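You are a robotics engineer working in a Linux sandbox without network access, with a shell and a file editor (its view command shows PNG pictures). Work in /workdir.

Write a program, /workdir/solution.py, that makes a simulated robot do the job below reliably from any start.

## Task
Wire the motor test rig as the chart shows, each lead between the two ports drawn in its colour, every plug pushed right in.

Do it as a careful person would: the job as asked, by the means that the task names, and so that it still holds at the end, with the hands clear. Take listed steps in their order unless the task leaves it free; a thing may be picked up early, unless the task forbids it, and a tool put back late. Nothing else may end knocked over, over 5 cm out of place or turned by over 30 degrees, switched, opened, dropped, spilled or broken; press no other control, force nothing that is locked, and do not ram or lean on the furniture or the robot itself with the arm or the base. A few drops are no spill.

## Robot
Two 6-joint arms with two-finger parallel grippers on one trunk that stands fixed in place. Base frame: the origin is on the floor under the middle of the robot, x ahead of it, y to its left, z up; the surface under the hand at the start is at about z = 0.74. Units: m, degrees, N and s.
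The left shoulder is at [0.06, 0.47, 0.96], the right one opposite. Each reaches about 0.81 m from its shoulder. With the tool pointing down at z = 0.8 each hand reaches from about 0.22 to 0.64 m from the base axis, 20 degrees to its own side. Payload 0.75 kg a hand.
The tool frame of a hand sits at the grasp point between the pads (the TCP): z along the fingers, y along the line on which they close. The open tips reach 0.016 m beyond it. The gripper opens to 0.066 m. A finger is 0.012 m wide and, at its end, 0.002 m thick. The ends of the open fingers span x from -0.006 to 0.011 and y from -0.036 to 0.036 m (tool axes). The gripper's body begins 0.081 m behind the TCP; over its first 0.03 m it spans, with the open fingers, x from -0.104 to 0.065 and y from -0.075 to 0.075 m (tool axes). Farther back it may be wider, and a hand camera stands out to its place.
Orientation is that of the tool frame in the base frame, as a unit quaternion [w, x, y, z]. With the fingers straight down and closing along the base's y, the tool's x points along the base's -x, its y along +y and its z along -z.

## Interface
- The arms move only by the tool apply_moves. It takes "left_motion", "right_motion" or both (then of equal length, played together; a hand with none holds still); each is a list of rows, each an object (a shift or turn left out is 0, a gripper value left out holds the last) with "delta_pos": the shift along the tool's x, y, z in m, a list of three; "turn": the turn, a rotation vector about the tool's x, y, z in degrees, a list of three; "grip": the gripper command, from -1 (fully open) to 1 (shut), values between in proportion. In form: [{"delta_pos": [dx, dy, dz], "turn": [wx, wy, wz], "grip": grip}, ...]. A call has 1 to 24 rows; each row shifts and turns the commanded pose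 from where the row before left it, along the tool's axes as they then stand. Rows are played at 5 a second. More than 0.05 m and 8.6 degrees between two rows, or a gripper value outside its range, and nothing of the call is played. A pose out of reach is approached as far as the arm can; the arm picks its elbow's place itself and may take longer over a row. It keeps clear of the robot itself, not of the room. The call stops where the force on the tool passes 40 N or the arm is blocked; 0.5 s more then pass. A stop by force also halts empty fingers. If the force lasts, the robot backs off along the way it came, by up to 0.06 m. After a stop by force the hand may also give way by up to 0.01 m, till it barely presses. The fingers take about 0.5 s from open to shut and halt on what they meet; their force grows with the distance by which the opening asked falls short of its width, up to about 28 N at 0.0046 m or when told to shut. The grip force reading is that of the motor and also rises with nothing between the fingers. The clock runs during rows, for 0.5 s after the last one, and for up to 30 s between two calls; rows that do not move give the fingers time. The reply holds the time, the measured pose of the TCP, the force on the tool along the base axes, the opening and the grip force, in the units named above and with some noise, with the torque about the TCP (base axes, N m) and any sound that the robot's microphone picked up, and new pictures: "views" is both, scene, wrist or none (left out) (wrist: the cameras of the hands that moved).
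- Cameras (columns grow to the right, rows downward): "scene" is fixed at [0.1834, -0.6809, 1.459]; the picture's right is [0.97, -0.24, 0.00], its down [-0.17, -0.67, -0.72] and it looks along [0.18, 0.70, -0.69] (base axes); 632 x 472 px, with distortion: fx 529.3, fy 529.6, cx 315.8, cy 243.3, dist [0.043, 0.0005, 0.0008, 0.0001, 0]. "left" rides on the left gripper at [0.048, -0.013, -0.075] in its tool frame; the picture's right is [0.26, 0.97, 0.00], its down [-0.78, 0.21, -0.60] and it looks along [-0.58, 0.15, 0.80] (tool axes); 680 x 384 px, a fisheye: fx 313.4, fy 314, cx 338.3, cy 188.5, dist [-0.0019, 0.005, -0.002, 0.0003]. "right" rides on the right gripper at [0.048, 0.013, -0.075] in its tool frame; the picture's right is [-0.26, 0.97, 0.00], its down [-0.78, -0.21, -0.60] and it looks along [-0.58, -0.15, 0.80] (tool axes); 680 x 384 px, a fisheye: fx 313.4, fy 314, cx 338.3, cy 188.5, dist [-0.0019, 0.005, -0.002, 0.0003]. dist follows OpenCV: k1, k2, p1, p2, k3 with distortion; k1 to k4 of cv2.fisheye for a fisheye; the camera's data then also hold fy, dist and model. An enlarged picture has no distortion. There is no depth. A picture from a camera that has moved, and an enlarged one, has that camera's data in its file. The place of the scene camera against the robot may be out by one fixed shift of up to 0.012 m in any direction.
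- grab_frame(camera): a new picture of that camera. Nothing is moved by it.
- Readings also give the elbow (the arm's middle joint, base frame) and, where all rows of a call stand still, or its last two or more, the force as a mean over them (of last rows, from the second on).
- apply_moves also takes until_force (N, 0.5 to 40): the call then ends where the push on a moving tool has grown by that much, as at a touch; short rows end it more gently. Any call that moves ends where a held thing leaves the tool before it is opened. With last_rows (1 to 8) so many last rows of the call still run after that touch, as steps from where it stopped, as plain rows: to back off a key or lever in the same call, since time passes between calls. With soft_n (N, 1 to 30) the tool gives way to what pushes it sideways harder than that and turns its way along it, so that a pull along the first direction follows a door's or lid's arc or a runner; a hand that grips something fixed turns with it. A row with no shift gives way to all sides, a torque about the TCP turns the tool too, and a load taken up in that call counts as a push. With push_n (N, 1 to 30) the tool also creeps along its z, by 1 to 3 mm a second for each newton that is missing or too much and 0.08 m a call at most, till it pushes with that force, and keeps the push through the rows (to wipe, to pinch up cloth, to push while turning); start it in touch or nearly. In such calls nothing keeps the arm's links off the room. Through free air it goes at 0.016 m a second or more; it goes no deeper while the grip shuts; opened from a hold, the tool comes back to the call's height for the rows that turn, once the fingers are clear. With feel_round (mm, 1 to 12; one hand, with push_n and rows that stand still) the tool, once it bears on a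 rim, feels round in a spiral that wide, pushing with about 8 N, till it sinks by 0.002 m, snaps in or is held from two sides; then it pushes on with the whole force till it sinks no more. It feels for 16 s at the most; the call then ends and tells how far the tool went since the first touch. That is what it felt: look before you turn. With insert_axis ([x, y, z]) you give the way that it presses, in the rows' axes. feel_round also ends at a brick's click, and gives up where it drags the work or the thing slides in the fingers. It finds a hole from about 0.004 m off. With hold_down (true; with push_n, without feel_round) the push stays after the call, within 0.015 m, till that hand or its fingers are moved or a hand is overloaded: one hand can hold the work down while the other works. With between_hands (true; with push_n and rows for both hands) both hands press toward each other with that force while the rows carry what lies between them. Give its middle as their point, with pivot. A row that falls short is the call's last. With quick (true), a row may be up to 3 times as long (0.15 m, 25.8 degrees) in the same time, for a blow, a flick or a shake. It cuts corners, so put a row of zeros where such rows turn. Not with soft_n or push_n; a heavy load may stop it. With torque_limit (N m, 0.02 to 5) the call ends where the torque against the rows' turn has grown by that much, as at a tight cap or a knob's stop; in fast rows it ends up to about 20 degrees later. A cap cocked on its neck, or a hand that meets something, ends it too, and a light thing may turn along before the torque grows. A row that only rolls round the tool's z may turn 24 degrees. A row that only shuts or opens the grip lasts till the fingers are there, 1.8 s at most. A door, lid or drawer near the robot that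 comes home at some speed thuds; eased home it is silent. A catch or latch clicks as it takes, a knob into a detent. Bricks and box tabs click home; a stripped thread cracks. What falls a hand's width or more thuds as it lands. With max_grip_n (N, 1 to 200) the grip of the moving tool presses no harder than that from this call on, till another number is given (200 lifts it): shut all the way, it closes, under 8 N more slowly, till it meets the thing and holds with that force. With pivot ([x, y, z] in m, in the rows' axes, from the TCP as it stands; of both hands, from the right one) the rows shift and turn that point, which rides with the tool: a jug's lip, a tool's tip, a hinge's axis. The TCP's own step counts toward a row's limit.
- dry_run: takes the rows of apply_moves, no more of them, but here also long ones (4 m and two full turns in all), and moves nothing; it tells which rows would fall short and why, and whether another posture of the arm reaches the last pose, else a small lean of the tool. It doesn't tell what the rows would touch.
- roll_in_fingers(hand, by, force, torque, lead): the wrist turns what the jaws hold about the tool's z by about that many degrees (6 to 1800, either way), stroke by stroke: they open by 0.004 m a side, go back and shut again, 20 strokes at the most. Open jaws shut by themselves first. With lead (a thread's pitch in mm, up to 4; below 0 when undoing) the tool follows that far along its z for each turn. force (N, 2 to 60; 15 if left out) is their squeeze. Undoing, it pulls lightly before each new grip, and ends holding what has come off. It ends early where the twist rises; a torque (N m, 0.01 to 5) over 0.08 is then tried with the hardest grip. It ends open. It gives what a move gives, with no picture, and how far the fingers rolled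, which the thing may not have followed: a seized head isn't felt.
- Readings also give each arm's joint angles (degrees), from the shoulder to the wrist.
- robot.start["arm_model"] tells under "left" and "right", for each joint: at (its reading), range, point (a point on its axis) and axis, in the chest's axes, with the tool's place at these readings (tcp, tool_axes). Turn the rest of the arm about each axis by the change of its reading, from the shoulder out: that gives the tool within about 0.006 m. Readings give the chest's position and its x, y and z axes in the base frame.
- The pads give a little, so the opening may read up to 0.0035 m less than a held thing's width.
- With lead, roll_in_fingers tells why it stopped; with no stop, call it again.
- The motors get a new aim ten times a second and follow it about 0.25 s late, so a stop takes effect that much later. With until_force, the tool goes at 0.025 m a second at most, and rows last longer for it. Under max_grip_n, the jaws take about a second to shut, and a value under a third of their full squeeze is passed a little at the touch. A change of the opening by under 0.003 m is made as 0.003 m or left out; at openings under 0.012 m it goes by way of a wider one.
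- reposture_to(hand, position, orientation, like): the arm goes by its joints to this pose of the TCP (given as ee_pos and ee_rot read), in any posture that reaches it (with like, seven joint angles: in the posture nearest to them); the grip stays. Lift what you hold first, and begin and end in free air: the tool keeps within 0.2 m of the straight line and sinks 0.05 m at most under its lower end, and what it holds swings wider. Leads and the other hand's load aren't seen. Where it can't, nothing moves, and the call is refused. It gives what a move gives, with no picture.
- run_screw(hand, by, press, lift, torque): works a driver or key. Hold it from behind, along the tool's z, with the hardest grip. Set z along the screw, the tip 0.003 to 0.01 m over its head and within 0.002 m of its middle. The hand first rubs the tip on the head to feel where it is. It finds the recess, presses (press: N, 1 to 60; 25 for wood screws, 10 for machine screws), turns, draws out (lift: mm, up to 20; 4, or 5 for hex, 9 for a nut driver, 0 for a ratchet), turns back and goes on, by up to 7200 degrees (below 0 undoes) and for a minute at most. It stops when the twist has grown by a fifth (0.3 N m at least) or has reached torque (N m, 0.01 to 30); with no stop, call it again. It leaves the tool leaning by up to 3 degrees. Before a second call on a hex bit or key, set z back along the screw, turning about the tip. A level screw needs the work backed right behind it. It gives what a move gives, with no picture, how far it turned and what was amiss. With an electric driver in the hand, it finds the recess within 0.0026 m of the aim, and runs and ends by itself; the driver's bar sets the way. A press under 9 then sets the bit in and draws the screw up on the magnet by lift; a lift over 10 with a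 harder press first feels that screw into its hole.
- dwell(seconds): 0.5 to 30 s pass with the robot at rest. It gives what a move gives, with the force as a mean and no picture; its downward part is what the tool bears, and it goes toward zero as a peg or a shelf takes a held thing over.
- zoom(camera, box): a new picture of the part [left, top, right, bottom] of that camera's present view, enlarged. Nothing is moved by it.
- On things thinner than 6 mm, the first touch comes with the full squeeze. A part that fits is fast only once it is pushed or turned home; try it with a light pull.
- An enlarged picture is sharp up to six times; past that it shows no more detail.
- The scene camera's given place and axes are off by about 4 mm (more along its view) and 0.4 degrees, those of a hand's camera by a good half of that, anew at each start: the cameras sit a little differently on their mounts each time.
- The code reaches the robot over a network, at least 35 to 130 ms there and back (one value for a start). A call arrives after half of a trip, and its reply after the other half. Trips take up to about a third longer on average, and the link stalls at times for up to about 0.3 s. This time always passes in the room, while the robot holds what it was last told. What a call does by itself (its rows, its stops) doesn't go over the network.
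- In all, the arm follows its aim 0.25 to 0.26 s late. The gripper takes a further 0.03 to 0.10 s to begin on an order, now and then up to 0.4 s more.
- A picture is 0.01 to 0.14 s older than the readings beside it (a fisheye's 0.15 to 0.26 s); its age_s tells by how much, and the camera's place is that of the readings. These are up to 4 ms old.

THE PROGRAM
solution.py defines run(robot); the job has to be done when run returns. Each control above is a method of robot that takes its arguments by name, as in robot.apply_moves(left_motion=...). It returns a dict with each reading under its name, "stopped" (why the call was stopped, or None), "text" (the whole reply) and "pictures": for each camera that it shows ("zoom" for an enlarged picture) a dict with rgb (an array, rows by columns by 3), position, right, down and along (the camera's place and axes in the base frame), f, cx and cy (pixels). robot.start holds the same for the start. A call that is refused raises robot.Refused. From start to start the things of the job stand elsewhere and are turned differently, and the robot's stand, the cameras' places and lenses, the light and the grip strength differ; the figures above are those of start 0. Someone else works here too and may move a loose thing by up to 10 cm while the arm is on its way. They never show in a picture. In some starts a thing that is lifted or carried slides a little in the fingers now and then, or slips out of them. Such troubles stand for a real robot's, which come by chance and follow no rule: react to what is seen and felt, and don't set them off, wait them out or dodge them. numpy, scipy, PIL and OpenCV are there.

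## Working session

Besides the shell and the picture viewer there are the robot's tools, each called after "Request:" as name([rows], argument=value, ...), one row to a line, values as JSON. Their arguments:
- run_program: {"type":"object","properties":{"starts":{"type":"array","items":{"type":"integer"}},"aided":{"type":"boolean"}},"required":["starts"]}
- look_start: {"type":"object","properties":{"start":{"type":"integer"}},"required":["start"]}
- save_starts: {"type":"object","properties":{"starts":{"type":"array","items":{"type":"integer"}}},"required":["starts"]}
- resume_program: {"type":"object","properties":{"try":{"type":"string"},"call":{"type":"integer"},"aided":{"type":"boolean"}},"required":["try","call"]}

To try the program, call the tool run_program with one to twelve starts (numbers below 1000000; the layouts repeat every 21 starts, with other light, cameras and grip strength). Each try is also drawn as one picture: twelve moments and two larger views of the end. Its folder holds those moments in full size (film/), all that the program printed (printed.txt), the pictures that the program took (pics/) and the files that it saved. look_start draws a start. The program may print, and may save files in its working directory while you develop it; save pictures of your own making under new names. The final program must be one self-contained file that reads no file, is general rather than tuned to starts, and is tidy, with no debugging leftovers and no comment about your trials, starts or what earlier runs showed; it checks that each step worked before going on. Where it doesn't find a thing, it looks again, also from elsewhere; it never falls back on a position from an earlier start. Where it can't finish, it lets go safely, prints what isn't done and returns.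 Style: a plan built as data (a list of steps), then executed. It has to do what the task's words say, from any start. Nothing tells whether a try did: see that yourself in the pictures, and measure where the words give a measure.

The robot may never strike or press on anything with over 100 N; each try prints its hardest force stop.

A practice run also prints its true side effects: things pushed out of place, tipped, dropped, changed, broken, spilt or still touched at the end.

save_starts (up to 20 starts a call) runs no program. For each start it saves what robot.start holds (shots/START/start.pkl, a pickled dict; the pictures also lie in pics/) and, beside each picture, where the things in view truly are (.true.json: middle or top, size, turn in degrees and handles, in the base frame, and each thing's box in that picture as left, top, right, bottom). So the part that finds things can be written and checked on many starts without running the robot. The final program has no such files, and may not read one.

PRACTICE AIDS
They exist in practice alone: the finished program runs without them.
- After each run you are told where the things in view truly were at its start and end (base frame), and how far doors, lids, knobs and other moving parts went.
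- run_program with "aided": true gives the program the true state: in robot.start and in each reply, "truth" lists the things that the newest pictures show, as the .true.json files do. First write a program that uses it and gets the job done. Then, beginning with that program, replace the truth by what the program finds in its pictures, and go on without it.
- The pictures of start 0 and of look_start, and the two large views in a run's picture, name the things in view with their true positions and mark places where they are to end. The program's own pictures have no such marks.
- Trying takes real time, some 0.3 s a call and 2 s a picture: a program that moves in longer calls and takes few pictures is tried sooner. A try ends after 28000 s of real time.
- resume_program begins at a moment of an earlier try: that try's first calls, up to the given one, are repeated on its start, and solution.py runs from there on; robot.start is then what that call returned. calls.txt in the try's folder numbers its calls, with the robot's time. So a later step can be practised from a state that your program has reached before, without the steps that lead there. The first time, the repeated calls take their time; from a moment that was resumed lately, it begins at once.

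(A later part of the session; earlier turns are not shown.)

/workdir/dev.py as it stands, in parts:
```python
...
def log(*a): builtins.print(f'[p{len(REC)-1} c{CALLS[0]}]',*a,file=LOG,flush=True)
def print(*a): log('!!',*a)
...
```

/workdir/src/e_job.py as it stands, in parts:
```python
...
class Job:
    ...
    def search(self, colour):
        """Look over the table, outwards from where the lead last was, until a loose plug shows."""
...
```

Request:
run_program(starts=[0,3,2,4])

```text
start 0: the program ran to its end; ended at 1522 s after 1157 calls; force stops 2, the hardest at 40 N; side effects: none; picture: runs/012_start0/film.png
truly, at the start (base frame, m): red test lead middle [0.265, 0.265, 0.743]; red plug middle [0.374, 0.322, 0.746], turned -74.0 degrees; red plug middle [0.388, 0.27, 0.746], turned -75.0 degrees; black test lead middle [0.275, 0.103, 0.743]; black plug middle [0.391, 0.096, 0.746], turned -107.0 degrees; black plug middle [0.388, 0.043, 0.746], turned -112.0 degrees; white test lead middle [0.313, -0.156, 0.743]; white plug middle [0.432, -0.182, 0.746], turned -115.0 degrees; white plug middle [0.409, -0.231, 0.746], turned -115.0 degrees; yellow test lead middle [0.301, 0.19, 0.743]; yellow plug middle [0.43, 0.214, 0.746], turned -90.0 degrees; yellow plug middle [0.411, 0.162, 0.746], turned -89.0 degrees; blue test lead middle [0.269, -0.289, 0.743]; blue plug middle [0.392, -0.29, 0.746], turned -103.0 degrees; blue plug middle [0.38, -0.343, 0.746], turned -103.0 degrees; green test lead middle [0.283, -0.044, 0.743]
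truly, at the end (base frame, m): red test lead middle [0.386, 0.161, 0.773]; red plug middle [0.476, 0.055, 0.785], turned -91.0 degrees; red plug middle [0.476, 0.265, 0.785], turned -90.0 degrees; black test lead middle [0.387, 0.124, 0.769]; black plug middle [0.476, 0.022, 0.785], turned -90.0 degrees; black plug middle [0.476, 0.225, 0.785], turned -90.0 degrees; white test lead middle [0.363, 0.061, 0.763]; white plug middle [0.476, -0.011, 0.785], turned -90.0 degrees; yellow test lead middle [0.362, -0.117, 0.766]; yellow plug middle [0.476, -0.044, 0.785], turned -90.0 degrees; yellow plug middle [0.476, -0.192, 0.785], turned -90.0 degrees; blue test lead middle [0.365, -0.167, 0.768]; blue plug middle [0.477, -0.077, 0.785], turned -90.0 degrees; blue plug middle [0.477, -0.258, 0.785], turned -90.0 degrees; green test lead middle [0.361, -0.167, 0.764]; green plug middle [0.477, -0.11, 0.785], turned -90.0 degrees

start 3: the program ran to its end; ended at 1528 s after 940 calls; force stops 32, the hardest at 63 N; side effects: none; picture: runs/012_start3/film.png
truly, at the start (base frame, m): red test lead middle [0.294, 0.349, 0.743]; red plug middle [0.394, 0.426, 0.746], turned -66.0 degrees; red plug middle [0.414, 0.366, 0.746], turned -65.0 degrees; black test lead middle [0.343, 0.173, 0.743]; black plug middle [0.456, 0.218, 0.746], turned -80.0 degrees; black plug middle [0.466, 0.165, 0.746], turned -80.0 degrees; white test lead middle [0.361, -0.087, 0.743]; white plug middle [0.467, -0.026, 0.746], turned -73.0 degrees; white plug middle [0.483, -0.077, 0.746], turned -73.0 degrees; yellow test lead middle [0.361, 0.315, 0.744]; yellow plug middle [0.463, 0.323, 0.746], turned -111.0 degrees; yellow plug middle [0.49, 0.264, 0.746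], turned -105.0 degrees; blue test lead middle [0.273, -0.261, 0.743]; blue plug middle [0.359, -0.173, 0.746], turned -57.0 degrees; blue plug middle [0.388, -0.218, 0.746], turned -57.0 degrees; green test lead middle [0.327, 0.083, 0.743]
truly, at the end (base frame, m): red test lead middle [0.461, 0.219, 0.779]; red plug middle [0.527, 0.155, 0.785], turned -90.0 degrees; red plug middle [0.526, 0.364, 0.785], turned -89.0 degrees; black test lead middle [0.42, 0.22, 0.763]; black plug middle [0.526, 0.325, 0.785], turned -90.0 degrees; black plug middle [0.527, 0.122, 0.785], turned -90.0 degrees; white test lead middle [0.447, 0.118, 0.763]; white plug middle [0.52, 0.026, 0.748], turned -145.0 degrees; white plug middle [0.526, 0.229, 0.785], turned -89.0 degrees; yellow test lead middle [0.448, 0.032, 0.769]; yellow plug middle [0.526, 0.056, 0.785], turned -90.0 degrees; yellow plug middle [0.526, -0.092, 0.785], turned -91.0 degrees; blue test lead middle [0.416, -0.067, 0.767]; blue plug middle [0.527, 0.023, 0.785], turned -90.0 degrees; blue plug middle [0.526, -0.158, 0.785], turned -90.0 degrees; green test lead middle [0.438, -0.013, 0.772]

start 2: the program ran to its end; ended at 770 s after 539 calls; force stops 0; side effects: none; picture: runs/012_start2/film.png
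truly, at the start (base frame, m): red test lead middle [0.269, 0.2, 0.745]; red plug middle [0.391, 0.23, 0.746], turned -88.0 degrees; red plug middle [0.385, 0.173, 0.747], turned -88.0 degrees; black test lead middle [0.336, 0.153, 0.744]; black plug middle [0.45, 0.094, 0.746], turned -127.0 degrees; black plug middle [0.406, 0.058, 0.746], turned -126.0 degrees; white test lead middle [0.307, -0.231, 0.743]; white plug middle [0.391, -0.142, 0.746], turned -56.0 degrees; white plug middle [0.421, -0.187, 0.746], turned -56.0 degrees; yellow test lead middle [0.33, 0.186, 0.744]; yellow plug middle [0.45, 0.194, 0.746], turned -99.0 degrees; yellow plug middle [0.446, 0.141, 0.746], turned -103.0 degrees; blue test lead middle [0.353, -0.325, 0.743]; blue plug middle [0.466, -0.276, 0.746], turned -79.0 degrees; blue plug middle [0.476, -0.329, 0.746], turned -79.0 degrees; green test lead middle [0.372, -0.097, 0.743]
truly, at the end (base frame, m): red test lead middle [0.43, 0.136, 0.763]; red plug middle [0.527, 0.265, 0.785], turned -89.0 degrees; red plug middle [0.527, 0.055, 0.785], turned -89.0 degrees; black test lead middle [0.424, 0.108, 0.775]; black plug middle [0.526, 0.225, 0.785], turned -90.0 degrees; black plug middle [0.527, 0.022, 0.785], turned -91.0 degrees; white test lead middle [0.415, 0.042, 0.767]; white plug middle [0.526, 0.13, 0.785], turned -89.0 degrees; white plug middle [0.526, -0.011, 0.785], turned -90.0 degrees; yellow test lead middle [0.464, -0.116, 0.767]; yellow plug middle [0.526, -0.044, 0.785], turned -90.0 degrees; yellow plug middle [0.527, -0.192, 0.785], turned 97.0 degrees; blue test lead middle [0.415, -0.165, 0.768]; blue plug middle [0.527, -0.077, 0.785], turned -90.0 degrees; blue plug middle [0.526, -0.258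, 0.785], turned -90.0 degrees; green test lead middle [0.411, -0.167, 0.764]

start 4: the program ran to its end; ended at 4458 s after 3104 calls; force stops 9, the hardest at 54 N; side effects: none; picture: runs/012_start4/film.png
truly, at the start (base frame, m): red test lead middle [0.312, 0.325, 0.743]; red plug middle [0.425, 0.277, 0.746], turned -126.0 degrees; red plug middle [0.394, 0.233, 0.746], turned -126.0 degrees; black test lead middle [0.319, 0.063, 0.744]; black plug middle [0.441, 0.074, 0.746], turned -98.0 degrees; black plug middle [0.434, 0.02, 0.746], turned -98.0 degrees; white test lead middle [0.303, -0.178, 0.743]; white plug middle [0.424, -0.186, 0.746], turned -107.0 degrees; white plug middle [0.409, -0.238, 0.746], turned -107.0 degrees; yellow test lead middle [0.354, 0.125, 0.743]; yellow plug middle [0.454, 0.195, 0.746], turned -68.0 degrees; yellow plug middle [0.475, 0.145, 0.746], turned -68.0 degrees; blue test lead middle [0.48, -0.353, 0.743]; blue plug middle [0.595, -0.397, 0.746], turned -124.0 degrees; blue plug middle [0.565, -0.442, 0.746], turned -124.0 degrees; green test lead middle [0.345, -0.063, 0.743]
truly, at the end (base frame, m): red test lead middle [0.385, 0.219, 0.754]; red plug middle [0.527, 0.215, 0.785], turned -90.0 degrees; red plug middle [0.429, 0.101, 0.746], turned -138.0 degrees; black test lead middle [0.432, 0.094, 0.764]; black plug middle [0.517, 0.228, 0.756], turned -76.0 degrees; black plug middle [0.526, -0.028, 0.785], turned -90.0 degrees; white test lead middle [0.301, -0.186, 0.743]; white plug middle [0.426, -0.139, 0.746], turned -80.0 degrees; white plug middle [0.412, -0.229, 0.746], turned -90.0 degrees; yellow test lead middle [0.308, -0.095, 0.744]; yellow plug middle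 [0.419, -0.074, 0.749], turned -87.0 degrees; yellow plug middle [0.381, -0.004, 0.748], turned -31.0 degrees; blue test lead middle [0.474, -0.363, 0.743]; blue plug middle [0.595, -0.396, 0.746], turned -119.0 degrees; blue plug middle [0.566, -0.442, 0.746], turned -119.0 degrees; green test lead middle [0.384, -0.198, 0.744]
```

```bash
cd /workdir && cat > summ.py <<'E'
import sys,re,glob
SHORT=[('has moved','mv'),('not where it was seen','gone'),('not between','nbtw'),('closed to (\\S+)','cl\\1'),('not seen in the fingers','nsif'),('sits badly','bad'),('does not go in','NOIN'),('not go right in','NOHOME'),('limit at (\\d+)','F\\1'),('left the tool','SLIP'),('cannot reach','reach'),('out of reach','oor'),('no loose','NOLOOSE'),('cannot be gripped','NOGRIP'),('no place','NOPLACE'),('is not in','FAILED'),('blocked','BLOCK')]
for f in sorted(glob.glob(f'runs/{sys.argv[1]}*/log.txt')):
    out=[];cur=None;segs=[]
    for l in open(f):
        m=re.match(r'\[p(-?\d+) c(\d+)\] (.*)',l)
        if not m: segs.append(['',l.strip()]); continue
        p,c,t=m.groups()
        if t.startswith('=== connect'): cur=[t.split()[2][:3]+t.split()[3]+':']; segs.append(cur); continue
        if t.startswith('end'): end=f'{t} s, {p} pics, {c} calls'
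        if cur is None:
            if t.startswith('!!') or 'Trace' in t: segs.append(['',t])
            continue
        if t.startswith('!!'):
            for a,b in SHORT:
                k=re.search(a,t)
                if k: cur.append(k.expand(b)+('' if b=='mv' else '@'+p)); break
            else: cur.append(t+'@'+p)
        elif t=='relay': cur.append('R')
        elif t.startswith('heard'): cur.append(t[6:]+'@'+p)
        elif t.startswith(' inspect'):
            v=re.findall(r'-?\d+\.\d*',t)
            if 'None' in t: cur.append('iNone@'+p)
            elif float(v[0])<-2.5: cur.append('iOUT%s@%s'%(v[0],p))
        elif t.startswith('  push') and 'snap' in t: cur.append('*'+t.split()[1])
    print(f.split('/')[1],end); 
    def comp(s):
        o=[]
        for w in s:
            if o and o[-1][0].split('@')[0]==w.split('@')[0]: o[-1][1]+=1
            else: o.append([w,1])
        return ' '.join(w+(f'x{n}' if n>1 else '') for w,n in o)
    print('   '+' | '.join(comp(s)[:int(sys.argv[2]) if len(sys.argv)>2 else 200] for s in segs if len(s)>1))
E
python3 summ.py 012
```

```text
012_start0 end 1521.8 s, 319 pics, 1157 calls
   whi2: R mv *13 | whi5: gone@31 F40@39x2 SLIP@39 iOUT-2.8@40 *13 | gre10: *16 | gre8: mv *16 | yel9: R mv *16 | yel6: gone@67 *16 | red3: cl0.0@82 bad@85x2 cl0.0@90x4 bad@103 cl0.0@105x4 bad@118 mv cl0.0@121 FAILED@121 | red0: cl0.0@124x3 bad@134 cl0.0@136 bad@140 cl0.0@142 bad@146 cl0.0@148 bad@151x2 cl0.0@156 bad@160x2 cl0.0@165 FAILED@165 | bla1: mv NOIN@193 iNone@195 mv bad@199 mv NOIN@227 iNone@229 mv bad@233x2 cl0.0@238 bad@242 cl0.0@244 bad@248x3 FAILED@254 | bla4: SLIP@256 *13 | blu7: *13 | blu11: mv bad@275 mv *16 | red0: *16 | bla1: *16 | red3: *13
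012_start2 end 769.9 s, 172 pics, 539 calls
   bla1: R mv *16 | bla4: mv *13 | red3: mv *13 | red0: mv *16 | whi2: R mv *13 | whi5: gone@66 *16 | gre10: mv *13 | gre8: mv *16 | yel9: R mv R mv R mv bad@106 iNone@108 mv bad@112 mv *13 | yel6: gone@123 *22 | blu7: *13 | blu11: mv bad@148 mv bad@152 mv *13
012_start3 end 1528.1 s, 321 pics, 940 calls
   gre10: *16 | gre8: mv bad@33 iNone@35 mv *13 | yel9: R mv bad@51 mv bad@55 mv bad@60 iNone@62 mv bad@66x2 iNone@73 *16 | yel6: gone@81 *13 | bla1: mv *19 | bla4: mv bad@100 mv *16 | red3: gone@109x2 bad@125 F42@125 pop@125 mv *13 | red0: R mv *16 | whi2: R gone@150 R mv *16 | whi5: R F50@164 R F40@166 R F40@168 R F63@170 R F48@172 R F56@174 R F53@176 R F40@178 R F54@180 R F40@182 R F40@184 R F40@186 R F40@188 R F46@190 R F59@192 FAILED@192 | blu7: R mv *13 | blu11: mv *16 | bla4: iNone@220 F40@253 *16 | whi5: R F51@271 R F40@276 R F47@279 R F60@282 R F40@285 R F40@288 R F40@291 R F56@294 R F40@297 R F51@300 R F40@303 R F55@306 R F45@309 R F47@312 R F40@315 FAILED@315
012_start4 end 4458.2 s, 1042 pics, 3104 calls
   gre10: bad@21 mv iNone@36 mvx2 bad@41 mvx2 bad@46 mvx2 iNone@62 mv bad@81 F40@81x2 | gre8: thud@81 iNone@96 mvx2 iNone@112 mv bad@118 nbtw@120 iNone@135 mv iNone@150 mv iNone@174x2 mv bad@193 FAILED@193 | yel9: R mv bad@221 iNone@223x2 R gone@239 mv bad@259 iNone@261 mvx2 iNone@277 mv cl3.2@296 mvx2 nbtw@301 FAILED@301 | yel6: mv iNone@334 mv NOIN@366 iNone@368 mv NOIN@399 iNone@401 mv bad@424 iNone@426x2 NOIN@471 iNone@473 NOIN@503 iNone@505 NOIN@535 iNone@537 bad@559 iNone@561 mv bad@565 FAILED@565 | bla1: mvx2 bad@570 *19 | bla4: mvx2 *13 iNone@589 gone@623 F52@626x2 F54@632 F42@635 F47@644 gone@662x3 R mv gone@693 R gone@704 FAILED@704 | red3: cl0.0@706 bad@709 mv bad@713 cl0.0@715 cl1.3@718 cl0.0@720 cl1.9@723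 cl0.0@725x2 cl2.2@731 cl0.0@733x2 cl2.2@739 cl0.0@741 FAILED@741 | red0: cl0.0@744 cl1.0@746 cl0.0@749 cl1.3@751 cl0.0@754 pop@756 F40@765 iNone@767 bad@770x2 *16 | whi2: R mv R cl0.0@790 R mv R cl0.0@796 R mv R cl0.0@802 R mv R cl0.0@808 R mv R cl0.0@814 R mv R cl0.0@819 R mv R cl0.0@825 R mv FAILED@828 | whi5: cl0.0@830 mv cl0.0@834 mv cl0.0@837 mv cl0.0@841 mv cl0.0@844 mv cl0.0@848 mv cl0.0@851 mv cl0.0@855 FAILED@855 | blu7: mv cl0.0@858 R cl0.0@862x2 R cl0.0@868x2 R cl0.0@874x2 R cl0.0@880x2 R cl0.0@886x2 R cl0.0@892x2 R cl0.0@898 FAILED@898 | blu11: cl0.0@900x2 R cl0.0@906 mv cl0.0@910 R mv R NOGRIP@912 mv cl0.0@916 R mv R NOGRIP@918 mv cl0.0@922 R mv R NOGRIP@924 FAILED@924 | bla1: iNone@927 R mv R gone@941 R gone@952 R gone@963 R gone@974 F40@996 NOLOOSE@1032 R NOGRIP@1039 reach@1042x7 FAILED@1042 | whi2: R reach@1042 R reach@1042 R reach@1042 R reach@1042 R reach@1042 R reach@1042 R reach@1042 R reach@1042 R reach@1042 R reach@1042 R reach@1042 R reach@1042 R reach@1042 R reach@1042 R reach@1042 | red3: reach@1042x15 FAILED@1042 | bla4: reach@1042x15 FAILED@1042 | whi5: reach@1042x15 FAILED@1042 | yel6: reach@1042x15 FAILED@1042 | blu7: reach@1042x15 FAILED@1042 | gre8: reach@1042x15 FAILED@1042 | yel9: reach@1042x15 FAILED@1042 | gre10: reach@1042x15 FAILED@1042 | blu11: reach@1042x15 FAILED@1042 reach@1042
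```

```bash
cd /workdir && grep -B3 "sits badly" runs/012_start2/log.txt | cut -c1-150 | head -20; grep -B3 "sits badly" runs/012_start3/log.txt | cut -c1-150 | head -14; grep -A22 "=== connect white 5" runs/012_start0/log.txt | cut -c1-150 | head -24;  grep -A12 "=== connect red 3" runs/012_start0/log.txt | cut -c1-150 | head -14; sed -n '10,22p' runs/012_start4/log.txt | cut -c1-150
```

```text
[p99 c307] pick right 20 0 0.2 [386.3  -4.8 752.1] -18
[p100 c309]  style 4
[p102 c316]  hold [-1.4  0.4 20. ] [-0.6 22.  -0.4] 0.0108 0.84
[p106 c325] !! MOTOR U: the yellow plug sits badly in the fingers
--
[p109 c337] pick right 15 0 0.5 [345.3 -69.  746.6] -84
[p110 c339]  style 1
[p112 c346]  hold [-2.4 -0.3 15.9] [-0.1 15.1  1.1] 0.0108 0.85
[p112 c346] !! MOTOR U: the yellow plug sits badly in the fingers
--
[p145 c454] pick right 20 0 0.0 [ 473.1 -307.4  744.7] -52
[p146 c456]  style 5
[p148 c463]  hold [10.4  0.  11.7] [-0.3 18.9  1.1] 0.0108 0.75
[p148 c463] !! MOTOR W: the blue plug sits badly in the fingers
--
[p149 c470] pick right 20 0 0.0 [ 429.5 -312.5  744.6] -63
[p150 c472]  style 2
[p152 c480]  hold [ 7.4 -0.2 12.3] [-0.4 18.8 -0.6] 0.0108 0.79
[p152 c480] !! MOTOR W: the blue plug sits badly in the fingers
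[p29 c75] !! CONTROLLER C: the green plug has moved
[p29 c75] pick right 30 0 1.5 [449.4  67.6 744.4] 52
[p32 c85]  hold [ 3.2 -0.3 14.7] [ 0.5 28.8  1.1] 0.0108 0.73
[p33 c88] !! CONTROLLER C: the green plug sits badly in the fingers
--
[p48 c145] !! MOTOR U: the yellow plug has moved
[p48 c145] pick right 15 0 0.8 [337.3  -3.5 745.3] -48
[p51 c155]  hold [ 2.2 -0.1 12.6] [-0.  15.   0.3] 0.0108 0.74
[p51 c155] !! MOTOR U: the yellow plug sits badly in the fingers
--
[p52 c162] pick right 15 0 0.6 [303.5   1.8 745.2] -48
[p53 c164]  style 1
[p55 c172]  hold [-2.9 -0.2 13.7] [ 0.2 14.6  0.4] 0.0108 0.84
[p55 c172] !! MOTOR U: the yellow plug sits badly in the fingers
[p30 c83] === connect white 5
[p30 c83] pick right 25 0 0.3 [ 402.  -225.3  745.2] -25
[p31 c86] !! CONTROLLER IN: the white plug is not where it was seen
[p31 c86] search white
[p32 c88] found [ 367.3 -146.8  745.2] -74;
[p32 c88] pick right 25 0 0.3 [ 367.3 -146.8  745.2] -74
[p33 c90]  style 4
[p35 c97]  hold [-2.7 -0.2 20.3] [ 0.  24.3 -0.2] 0.0109 0.82
[p38 c104]  lined tip [-3.1  0.6  0.9] rot [ 5.8 -0.2  0.4] F [ -6. -10.   1.]  [-2.5 -0.2 20. ] [ 0.2 24.2  0.1] 0.81 [5]
[p38 c105]   push 3 tip [ 4.7 -0.2 -1. ] rot [6.  0.4 0.4] F [-10.  -8.   0.] 
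[p38 c106]   push 13 tip [11.5 -0.2  0.6] rot [6.4 0.3 0.2] F [-19. -10.  -1.] 
[p38 c107]   push 16 tip [11.8 -0.1  0.5] rot [6.7 0.6 0. ] F [-21.  -8.  -2.] 
[p38 c108]   push 16 tip [12.2 -0.4  0.8] rot [6.8 0.4 0. ] F [-18.  -2.  -4.] 
[p38 c109]   push 19 tip [13.2 -0.4  1.2] rot [6.7 0.3 0.1] F [-19.  -4.  -7.] 
[p38 c110]   push 22 tip [14.7 -0.4  1.5] rot [6.8 0.3 0. ] F [-24.  -4.  -6.] 
[p38 c111]   push 0 tip [14.7 -0.7  1.6] rot [ 6.7  0.3 -0.1] F [-4. -9.  0.] 
[p39 c113] !! CONTROLLER IN: the right arm was stopped: stopped in row 6 (right hand): the force on the tool passed its limit at 40 N (the readings ar
[p39 c114] !! CONTROLLER IN: the right arm was stopped: stopped in row 5 (right hand): the force on the tool passed its limit at 40 N (the readings ar
[p39 c115] !! CONTROLLER IN: the right arm was stopped: stopped in row 8 (right hand): the held thing left the tool; the commanded pose is now the mea
[p40 c120]  inspect [-2.8 -0.  -0.6] 0.74
[p41 c126]   push 13 tip [14.8 -0.8  1.4] rot [12.3  0.2 -0.4] F [-9.  3. -0.] snap
[p41 c127]   push 0 tip [14.8 -0.8  1.4] rot [11.9  0.2 -0.6] F [-6. -9.  2.] 
[p41 c130] === connect green 10
--
[p80 c262] === connect red 3
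[p80 c262] pick left 20 0 0.1 [377.5 271.2 744.6] 16
[p81 c265]  style 1
[p82 c271] !! CONTROLLER +: the fingers closed to 0.0 mm on the red plug
[p82 c274] pick left 20 0 0.4 [362.1 323.2 745. ] 17
[p85 c284]  hold [-3.2  0.  25.6] [-0.  17.5  1.2] 0.0109 0.84
[p85 c284] !! CONTROLLER +: the red plug sits badly in the fingers
[p85 c284] lay_down [362.1 360.7 746. ] 15
[p85 c289] pick left 30 0 0.6 [362.1 360.7 746. ] 15
[p86 c291]  style 2
[p88 c299]  hold [ 0.4 -0.1 24.7] [ 0.5 26.6  2. ] 0.0109 0.82
[p88 c299] !! CONTROLLER +: the red plug sits badly in the fingers
[p88 c299] lay_down [337.1 398.2 746. ] 15
--
[p18 c41] === connect green 10
[p18 c41] pick right 15 0 0.1 [ 417.2 -118.1  745.9] -17
[p19 c43]  style 5
[p21 c50]  hold [ 9.8 -0.3 12.2] [-0.7 16.1  0.7] 0.0109 0.85
[p21 c50] !! MOTOR V: the green plug sits badly in the fingers
[p21 c50] lay_down [ 379.7 -130.6  746. ] 0
[p21 c55] pick right 15 0 0.1 [ 379.7 -130.6  746. ] 0
[p22 c57] !! MOTOR V: the green plug has moved
[p22 c57] pick right 15 0 0.1 [ 390.7 -137.2  750.4] -21
[p23 c59]  style 4
[p25 c66]  hold [-5.8 -0.3 16.5] [ 0.1 15.8 -0.4] 0.0109 0.84
[p33 c83]  lined tip [-2.6 -0.2  0.3] rot [ 0.7 -0.4 -0.1] F [-1.  0. -6.]  [-5.3 -0.2 15.5] [ 0.9 16.4 -0.5] 0.86 []
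[p33 c84]   push 3 tip [10.6  0.1  4. ] rot [ 1.4 -0.3  0.1] F [-6. -2.  2.] 
```

```bash
cd /workdir && wc -l src/*.py dev.py && cat src/a_base.py src/c_arm.py
```

```text
  162 src/a_base.py
  431 src/b_view.py
  294 src/c_arm.py
   36 src/d_chart.py
  530 src/e_job.py
   39 src/f_plan.py
   71 dev.py
 1563 total
"""Wire the motor test rig as its chart shows.

The hand cameras do all the seeing. The rings round the ports serve as landmarks, from
which the rig's place and the arms' joint errors are estimated together. Each plug is
found by its colour and outline, gripped by its body, measured in the fingers, lined up
with its port by sight and pushed home. Lengths are in m, angles in radians unless a
name or comment says degrees; a pose is a 4 x 4 matrix.
"""
import itertools
from collections import Counter
from dataclasses import dataclass, replace

import cv2
import numpy as np

X, Y, Z = np.eye(3)
TABLE = 0.74
COLOURS = ("red", "black", "white", "yellow", "green", "blue")

# The ports from left to right: name, distance to the right of the controller's middle,
# colour of the box.
PORTS = (
    ("SUPPLY +", -0.293, "white"), ("SUPPLY -", -0.253, "white"), ("THROTTLE OUT", -0.158, "yellow"),
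    ("CONTROLLER +", -0.0825, "blue"), ("CONTROLLER -", -0.0495, "blue"), ("CONTROLLER IN", -0.0165, "blue"),
    ("CONTROLLER A", 0.0165, "blue"), ("CONTROLLER B", 0.0495, "blue"), ("CONTROLLER C", 0.0825, "blue"),
    ("MOTOR U", 0.165, "dark"), ("MOTOR V", 0.198, "dark"), ("MOTOR W", 0.231, "dark"),
)
PORT_ACROSS = np.array([port[1] for port in PORTS])
PORT_HEIGHT = TABLE + 0.045
RING_RADIUS = 0.008

# A plug's frame sits in the middle of its body, with x along the pin.
BODY_HALF_LENGTH = 0.014
BODY_HALF_WIDTH = 0.006
BODY_ROUNDING = 0.002
SLEEVE_LENGTH = 0.010

# Outline of a fingertip (tool frame, from the inner face of the +y finger): up the front
# edge, across the end, and up the outer rear edge.
FINGER_EDGES = np.array([
    [[-0.0161, 0.004, -0.024], [-0.0017, 0.0, 0.0158]],
    [[-0.0017, 0.0, 0.0158], [0.008, 0.0, 0.016]],
    [[0.008, 0.002, 0.016], [0.013, 0.013, -0.009]],
])
FULL_OPENING = 0.066


class Setback(Exception):
    """A step did not work; it may be tried again."""


# ---------------------------------------------------------------- geometry

def unit(v):
    return v / np.linalg.norm(v, axis=-1, keepdims=True)


def ramp(x, zero, one):
    return np.clip((x - zero) / (one - zero), 0, 1)


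def rotation(vector):
    return cv2.Rodrigues(np.asarray(vector, float))[0]


def rotation_vector(matrix):
    axis = 0.5 * np.array([matrix[2, 1] - matrix[1, 2], matrix[0, 2] - matrix[2, 0], matrix[1, 0] - matrix[0, 1]])
    sine, cosine = np.linalg.norm(axis), (np.trace(matrix) - 1) / 2
    if cosine < -0.99:
        return cv2.Rodrigues(np.ascontiguousarray(matrix))[0].ravel()
    return axis * np.arctan2(sine, cosine) / max(sine, 1e-15)


def about(axis, degrees):
    return rotation(axis * np.radians(degrees))


def pose(position=(0, 0, 0), axes=np.eye(3)):
    result = np.eye(4)
    result[:3, :3], result[:3, 3] = axes, position
    return result


def pose_from_reading(position, quaternion):
    sine = np.linalg.norm(quaternion[1:])
    angle = 2 * np.arctan2(sine, quaternion[0])
    return pose(position, rotation(np.array(quaternion[1:]) * angle / max(sine, 1e-15)))


def inverse(frame):
    return pose(-frame[:3, :3].T @ frame[:3, 3], frame[:3, :3].T)


def placed(frame, points):
    return np.asarray(points) @ frame[:3, :3].T + frame[:3, 3]


def shifted(frame, shift):
    return pose(frame[:3, 3] + shift, frame[:3, :3])


def difference(target, frame):
    """Shift and turn (base axes) that take a frame to the target."""
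    return np.r_[target[:3, 3] - frame[:3, 3], rotation_vector(target[:3, :3] @ frame[:3, :3].T)]


def nudged(frame, step):
    return pose(frame[:3, 3] + step[:3], rotation(step[3:]) @ frame[:3, :3])


def distance(a, b):
    return np.linalg.norm(a[:3, 3] - b[:3, 3])


def leaning(pitch):
    """Tool axes with the fingers down, leaning towards +x by so many degrees."""
    return about(Y, -pitch) @ np.diag([-1.0, 1.0, -1.0])


def grid(first, second, reach_first, reach_second, step):
    a, b = np.meshgrid(np.arange(-reach_first, reach_first + 1e-9, step),
                       np.arange(-reach_second, reach_second + 1e-9, step))
    return a.reshape(-1, 1) * first + b.reshape(-1, 1) * second


def outline(eye, corners, radius, step):
    """Silhouette of a rounded convex solid: points on it and their outward normals."""
    ahead = unit(corners.mean(0) - eye)
    side = unit(np.cross(ahead, [0.3, 0.5, 0.1]))
    flat = (corners - eye) @ np.c_[side, np.cross(ahead, side)] / ((corners - eye) @ ahead)[:, None]
    hull = corners[cv2.convexHull(flat.astype(np.float32) * 1000, returnPoints=False)[:, 0]]
    following = np.roll(hull, -1, 0)
    sight = unit(hull - eye)
    normals = unit(np.cross(following - eye, hull - eye))
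    before = np.roll(normals, 1, 0)
    round_corner = np.cross(sight, before)
    lengths = np.linalg.norm(np.cross(following - hull, sight), axis=1)
    bends = np.arccos(np.clip((normals * before).sum(1), -1, 1))
    points, outward = [], []
    for i in range(len(hull)):
        count = round(lengths[i] / step)
        t = (np.arange(count)[:, None] + 0.5) / max(count, 1)
        points.append(hull[i] + t * (following[i] - hull[i]))
        outward.append(np.tile(normals[i], (count, 1)))
        count = round(1.5 * bends[i] * radius / step)
        t = (np.arange(count)[:, None] + 0.5) / max(count, 1) * bends[i]
        points.append(np.tile(hull[i], (count, 1)))
        outward.append(before[i] * np.cos(t) + round_corner[i] * np.sin(t))
    outward = np.concatenate(outward)
    return np.concatenate(points) + outward * radius, outward


def robust_solution(rows, offsets, weights, scale, prior, prior_offset):
    """Least squares that gives little weight to offsets more than `scale` off the fit."""
    solution = np.zeros(rows.shape[1])
    for widen in (4, 2, 1, 1, 1, 1):
        kept = weights / (1 + ((offsets - rows @ solution) / (scale * widen)) ** 2) ** 2
        information = rows.T @ (rows * kept[:, None])
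        solution = np.linalg.solve(information + prior, rows.T @ (kept * offsets) + prior @ prior_offset)
    return solution, information


# ---------------------------------------------------------------- arms

JOINTS = [0, 1, 3, 4, 5, 6]  # the third joint reading belongs to no joint
JOINT_ERROR = np.radians([1.0, 0.7, 0.9, 2.2, 1.8, 2.2])  # how far a reading is off for good
JOINT_SLACK = np.radians([0.2, 0.06, 0.08, 0.06, 0.09, 0.06])  # and how far from pose to pose
JOINT_STIFFNESS = np.array([160, 90, 400, 80, 190, 14])  # N m per radian


class Arm:
    """One arm. Poses given to it and taken from it are true ones, with its errors allowed for."""

    def __init__(self, robot, name):
        start, model = robot.start, robot.start["arm_model"][name]
        chest = pose(start["chest position"], np.array(start["chest axes"]).T)
        self.robot, self.name, self.side = robot, name, 1 if name == "left" else -1
        self.model_angles = np.radians(model["at"])[JOINTS]
        self.limits = np.radians(model["range"])[JOINTS]
        self.pivots = placed(chest, model["point"])[JOINTS]
        self.hinges = unit(np.array(model["axis"])[JOINTS] @ chest[:3, :3].T)
        u, _, v = np.linalg.svd(chest[:3, :3] @ np.array(model["tool_axes"]).T)
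        self.model_tool = pose(placed(chest, model["tcp"]), u @ v)
        self.error = np.zeros(9)  # of the six joints, then of the tool's place
        self.slack = np.zeros(6)
        self.lag_bias = np.zeros((2, 6))
        self.rising = np.ones(6, bool)
        self.shut = False
        self.read(start)
        self.command = self.forward(self.angles)[0]
        picture = start["pictures"][name]
        self.given_mount = inverse(self.command) @ self.camera_pose(picture)
        self.mount = self.given_mount
        self.finder = View(picture, self.tool, self.mount, self.opening)

    @staticmethod
    def camera_pose(picture):
        u, _, v = np.linalg.svd(np.array([picture["right"], picture["down"], picture["along"]]).T)
        return pose(picture["position"], u @ v)

    def read(self, reply):
        measured = pose_from_reading(reply[self.name + "_ee_pos"], reply[self.name + "_ee_rot"])
        self.angles = self.solve(measured, np.radians(reply[self.name + "_joint angles"])[JOINTS])
        self.opening = reply[self.name + "_finger_gap"]
        self.heard = reply.get("heard") or ""

    def forward(self, angles):
        """The tool's pose at these joint angles, and its Jacobian."""
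        axes, shift, hinges, pivots = np.eye(3), np.zeros(3), [], []
        for hinge, pivot, angle in zip(self.hinges, self.pivots, angles - self.model_angles):
            hinges.append(axes @ hinge)
            pivots.append(axes @ pivot + shift)
            axes = axes @ rotation(hinge * angle)
            shift = pivots[-1] - axes @ pivot
        tool = pose(shift, axes) @ self.model_tool
        return tool, np.c_[np.cross(hinges, tool[:3, 3] - pivots), hinges].T

    def solve(self, target, angles):
        """The joint angles next to the given ones that come nearest to the target."""
        for _ in range(30):
            tool, jacobian = self.forward(angles)
            miss = difference(target, tool)
            if np.abs(miss).max() < 1e-5:
                break
            step = np.linalg.solve(jacobian.T @ jacobian + 1e-5 * np.eye(6), jacobian.T @ miss)
            angles = angles + step * min(1, 0.4 / np.abs(step).max())
        return angles

    def true_pose(self, angles):
        return self.forward(angles + self.error[:6] + self.slack)[0] @ pose(self.error[6:])

    @property
    def tool(self):
        return self.true_pose(self.angles)

    def angles_for(self, target, near):
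        """The joint readings at which the tool is truly at the target, or None if it is out of reach."""
        offset = self.error[:6] + self.slack
        angles = self.solve(target @ pose(-self.error[6:]), near + offset) - offset
        within = ((angles > self.limits[:, 0] + 0.05) & (angles < self.limits[:, 1] - 0.05)).all()
        return angles if within and np.abs(difference(target, self.true_pose(angles))).max() < 2e-4 else None

    def wrist_reach(self, target):
        """Distance from the shoulder to the wrist with the tool at the target."""
        wrist = placed(target @ inverse(self.model_tool), self.pivots[4])
        return np.linalg.norm(wrist - self.pivots[1])

    def posture(self, target):
        """The joint readings for the target with the elbow up and the wrist untwisted, or None."""
        if self.wrist_reach(target) > 0.59:
            return None
        home, radial = (tool[:3, 3] - self.pivots[1] for tool in (self.model_tool, target))
        swing = np.arctan2(radial[1], radial[0]) - np.arctan2(home[1], home[0])
        twist = np.arctan2(-target[0, 1], target[1, 1]) - swing
        near = self.model_angles.copy()
        near[0] += swing * np.sign(self.hinges[0, 2])
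        near[5] = (near[5] + twist * np.sign(self.hinges[5, 2]) + np.pi) % (2 * np.pi) - np.pi
        return self.angles_for(target, near)

    def strain(self, target):
        """How awkward a pose is: 0 is easy, over 1 is best avoided, infinite is out of reach."""
        angles = self.posture(target)
        if angles is None:
            return np.inf
        bend, twist = np.degrees(angles[4:])
        excess = (self.wrist_reach(target) - 0.53) / 0.04, (28 - bend) / 14, (abs(twist) - 150) / 15
        return (np.maximum(excess, 0) ** 2).sum()

    def lag(self, angles, rising):
        """How far the joints come to rest from their command, by weight and friction."""
        reach = self.wrist_reach(self.forward(angles)[0])
        when_rising = np.radians([-0.13, -0.15 + 0.75 * reach, 0.0, -0.15, -0.2, -0.1]) + self.lag_bias[1]
        when_falling = np.radians([0.13, 0.55 + 3.95 * reach, 0.5, 0.15, 0.33, 0.1]) + self.lag_bias[0]
        return np.where(rising, when_rising, when_falling)

    def path_to(self, targets, step):
        path, start, angles = [], self.tool, self.angles
        for target in targets:
            way = difference(target, start)
            count = int(max(np.linalg.norm(way[:3]), 0.22 * np.linalg.norm(way[3:])) / step) + 1
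            for i in range(1, count + 1):
                angles = self.angles_for(nudged(start, way * i / count), angles)
                if angles is None:
                    raise Setback(f"the {self.name} arm cannot reach")
                path.append(angles)
            start = target
        return path

    def commands_for(self, path):
        """The commands under which the soft joints follow the path."""
        commands, before = [], self.angles
        for angles in path:
            self.rising = np.where(np.abs(angles - before) > 3e-4, angles > before, self.rising)
            commands.append(angles - self.lag(angles, self.rising))
            before = angles
        return commands

    def move(self, *targets, step=0.025, opening=None, free=True):
        """Go in straight lines through the targets. `free` says that nothing will be touched."""
        path = self.path_to(targets, step)
        self.play(self.commands_for(path), opening=opening)
        if free:
            miss = np.clip(self.angles - path[-1], -0.012, 0.012)
            self.lag_bias += 0.4 * miss
            self.lag_bias[self.rising.astype(int), range(6)] += 0.2 * miss
            shared = np.clip(self.lag_bias.mean(0), -0.06, 0.06)
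            self.lag_bias = shared + np.clip(self.lag_bias - self.lag_bias.mean(0), -0.008, 0.008)

    def push(self, targets, point, start_force, end_force):
        """Pass through the targets while the force exerted at a point of the tool changes to the end force."""
        path = self.path_to(targets, 0.002 if len(targets) == 1 else 0.01)
        path += path[-1:] * (4 - len(path))
        commands = self.commands_for(path)
        for i, (command, angles) in enumerate(zip(commands, path)):
            force = start_force + (end_force - start_force) * min(1, (i + 1) / 4)
            tool, jacobian = self.forward(angles + self.error[:6])
            command += jacobian.T @ np.r_[force, np.cross(tool[:3, :3] @ point, force)] / JOINT_STIFFNESS
        self.play(commands)

    def play(self, commands, opening=None, rest=1, **options):
        """Send joint commands as rows, followed by rows of rest."""
        rows, poses = [], []
        last = self.command
        for angles in commands:
            way, start = difference(self.forward(angles)[0], last), last
            count = int(max(np.linalg.norm(way[:3]) / 0.047, np.linalg.norm(way[3:]) / 0.14)) + 1
            for i in range(1, count + 1):
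                following = nudged(start, way * i / count)
                change = inverse(last) @ following
                rows.append({"delta_pos": change[:3, 3].tolist(),
                             "turn": np.degrees(rotation_vector(change[:3, :3])).tolist()})
                poses.append(following)
                last = following
        rows += [{} for _ in range(rest)]
        poses += [last] * rest
        if opening is not None:
            rows[0]["grip"] = 1 - 2 * opening / FULL_OPENING
            self.shut = opening == 0
        for first in range(0, len(rows), 24):
            reply = self.robot.apply_moves(**{self.name + "_motion": rows[first:first + 24]}, **options)
            self.read(reply)
            self.command = poses[first:first + 24][-1]
            if reply["stopped"] or "commanded pose" in reply["text"]:
                self.command = self.forward(self.angles)[0]
                raise Setback(f"the {self.name} arm was stopped: {reply['stopped'] or 'out of reach'}")

    def grip(self, opening):
        self.play([], opening=opening, rest=3)

    def look(self, point=None, half_width=None):
        """A picture of this hand's camera: the whole one, or enlarged about a point."""
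        if point is None:
            picture = self.robot.grab_frame(camera=self.name)["pictures"][self.name]
        else:
            self.finder.mount = self.mount
            self.finder.set_tool(self.tool)
            size = np.array(self.finder.rgb.shape[1::-1])
            half = min(half_width / self.finder.pixel_size(point), size[1] / 2)
            middle = np.clip(self.finder.project(point), half, size - half)
            box = np.r_[middle - half, middle + half].round().astype(int).tolist()
            picture = self.robot.zoom(camera=self.name, box=box)["pictures"]["zoom"]
        self.angles = self.solve(self.camera_pose(picture) @ inverse(self.given_mount), self.angles)
        return View(picture, self.tool, self.mount, self.opening)


# ---------------------------------------------------------------- the rig as a landmark

class Rig:
    """Kalman filter over the rig's place (x, y, heading) and both arms' errors."""

    def __init__(self, arms):
        self.state = np.r_[0.5, 0.05, 0.0, np.zeros(18)]
        self.covariance = np.diag(np.r_[0.2, 0.3, 0.15, np.tile(np.r_[JOINT_ERROR, [0.0015] * 3], 2)] ** 2)
        self.share = {arm: slice(3 + 9 * i, 12 + 9 * i) for i, arm in enumerate(arms)}

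    @property
    def frame(self):
        """At table height under the controller's middle, with x into the panels."""
        return pose([*self.state[:2], TABLE], rotation(Z * self.state[2]))

    def port(self, index):
        return self.frame @ pose([0, -PORT_ACROSS[index], PORT_HEIGHT - TABLE])

    def ring_rows(self, arm, index):
        """How a port's place, as the arm sees it, changes with the state and the joints' slack."""
        tool, jacobian = arm.forward(arm.angles + arm.error[:6] + arm.slack)
        place = self.port(index)[:3, 3]
        by_joint = -jacobian[:3] - np.cross(jacobian[3:].T, place - tool[:3, 3]).T
        rows = np.zeros((3, len(self.state) + 6))
        rows[:, :3] = np.c_[X, Y, np.cross(Z, place - self.frame[:3, 3])]
        rows[:, self.share[arm]] = np.c_[by_joint, -tool[:3, :3]]
        rows[:, -6:] = by_joint
        return rows

    def covariance_with_slack(self):
        covariance = np.diag(np.r_[0 * self.state, JOINT_SLACK ** 2])
        covariance[:-6, :-6] = self.covariance
        return covariance

    def observe(self, arm, view, ports=range(len(PORTS)), solids=()):
        """Measure the rings in a new picture and learn from them; returns the ports seen."""
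        covariance = self.covariance_with_slack()
        rows = {index: self.ring_rows(arm, index) for index in ports}
        doubt = {index: np.sqrt(np.diag(row @ covariance @ row.T)[1:].max()) for index, row in rows.items()}
        places = [self.port(index)[:3, 3] for index in range(len(PORTS))]
        if min(doubt.values(), default=0) > 0.004:
            places = find_port_row(view)
            if places is None:
                return []
            doubt = dict.fromkeys(ports, 0.001)
        rings = {}
        for index in ports:
            if doubt[index] < 0.005 and view.shows(places[index], -0.03):
                ring = measure_ring(view, places[index], self.frame[:3, :3], 0.002 + 2 * doubt[index], solids)
                if ring:
                    to_tool = inverse(view.tool)
                    rings[index] = placed(to_tool, ring[0]), to_tool[:3, :3] @ ring[1] @ view.tool[:3, :3]
        while rings:
            worst = self.learn(arm, rings)
            if worst is None:
                break
            del rings[worst]
        view.set_tool(arm.tool)
        return list(rings)

    def learn(self, arm, rings):
        """Update the filter, unless a ring does not fit: then only say which it is."""
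        before, slack = np.r_[self.state, np.zeros(6)], arm.slack
        prior = np.linalg.inv(self.covariance_with_slack())
        estimate = before
        for _ in range(5):
            self.adopt(arm, estimate)
            information, pull, misfit = prior.copy(), prior @ (before - estimate), {}
            tool = arm.tool
            for index, (centre, covariance) in rings.items():
                rows = self.ring_rows(arm, index)
                weight = np.linalg.inv(tool[:3, :3] @ covariance @ tool[:3, :3].T)
                miss = placed(tool, centre) - self.port(index)[:3, 3]
                information += rows.T @ weight @ rows
                pull += rows.T @ weight @ miss
                misfit[index] = miss @ weight @ miss
            estimate = estimate + np.linalg.solve(information, pull)
        worst = max(misfit, key=misfit.get)
        if misfit[worst] > 25 or (estimate - before) @ prior @ (estimate - before) > 60:
            self.adopt(arm, np.r_[before[:-6], slack])
            return worst
        self.adopt(arm, estimate)
        self.covariance = np.linalg.inv(information)[:-6, :-6]
        return None

    def adopt(self, arm, estimate):
        self.state, arm.slack = estimate[:-6], estimate[-6:]
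        for each, share in self.share.items():
            each.error = self.state[share]
```

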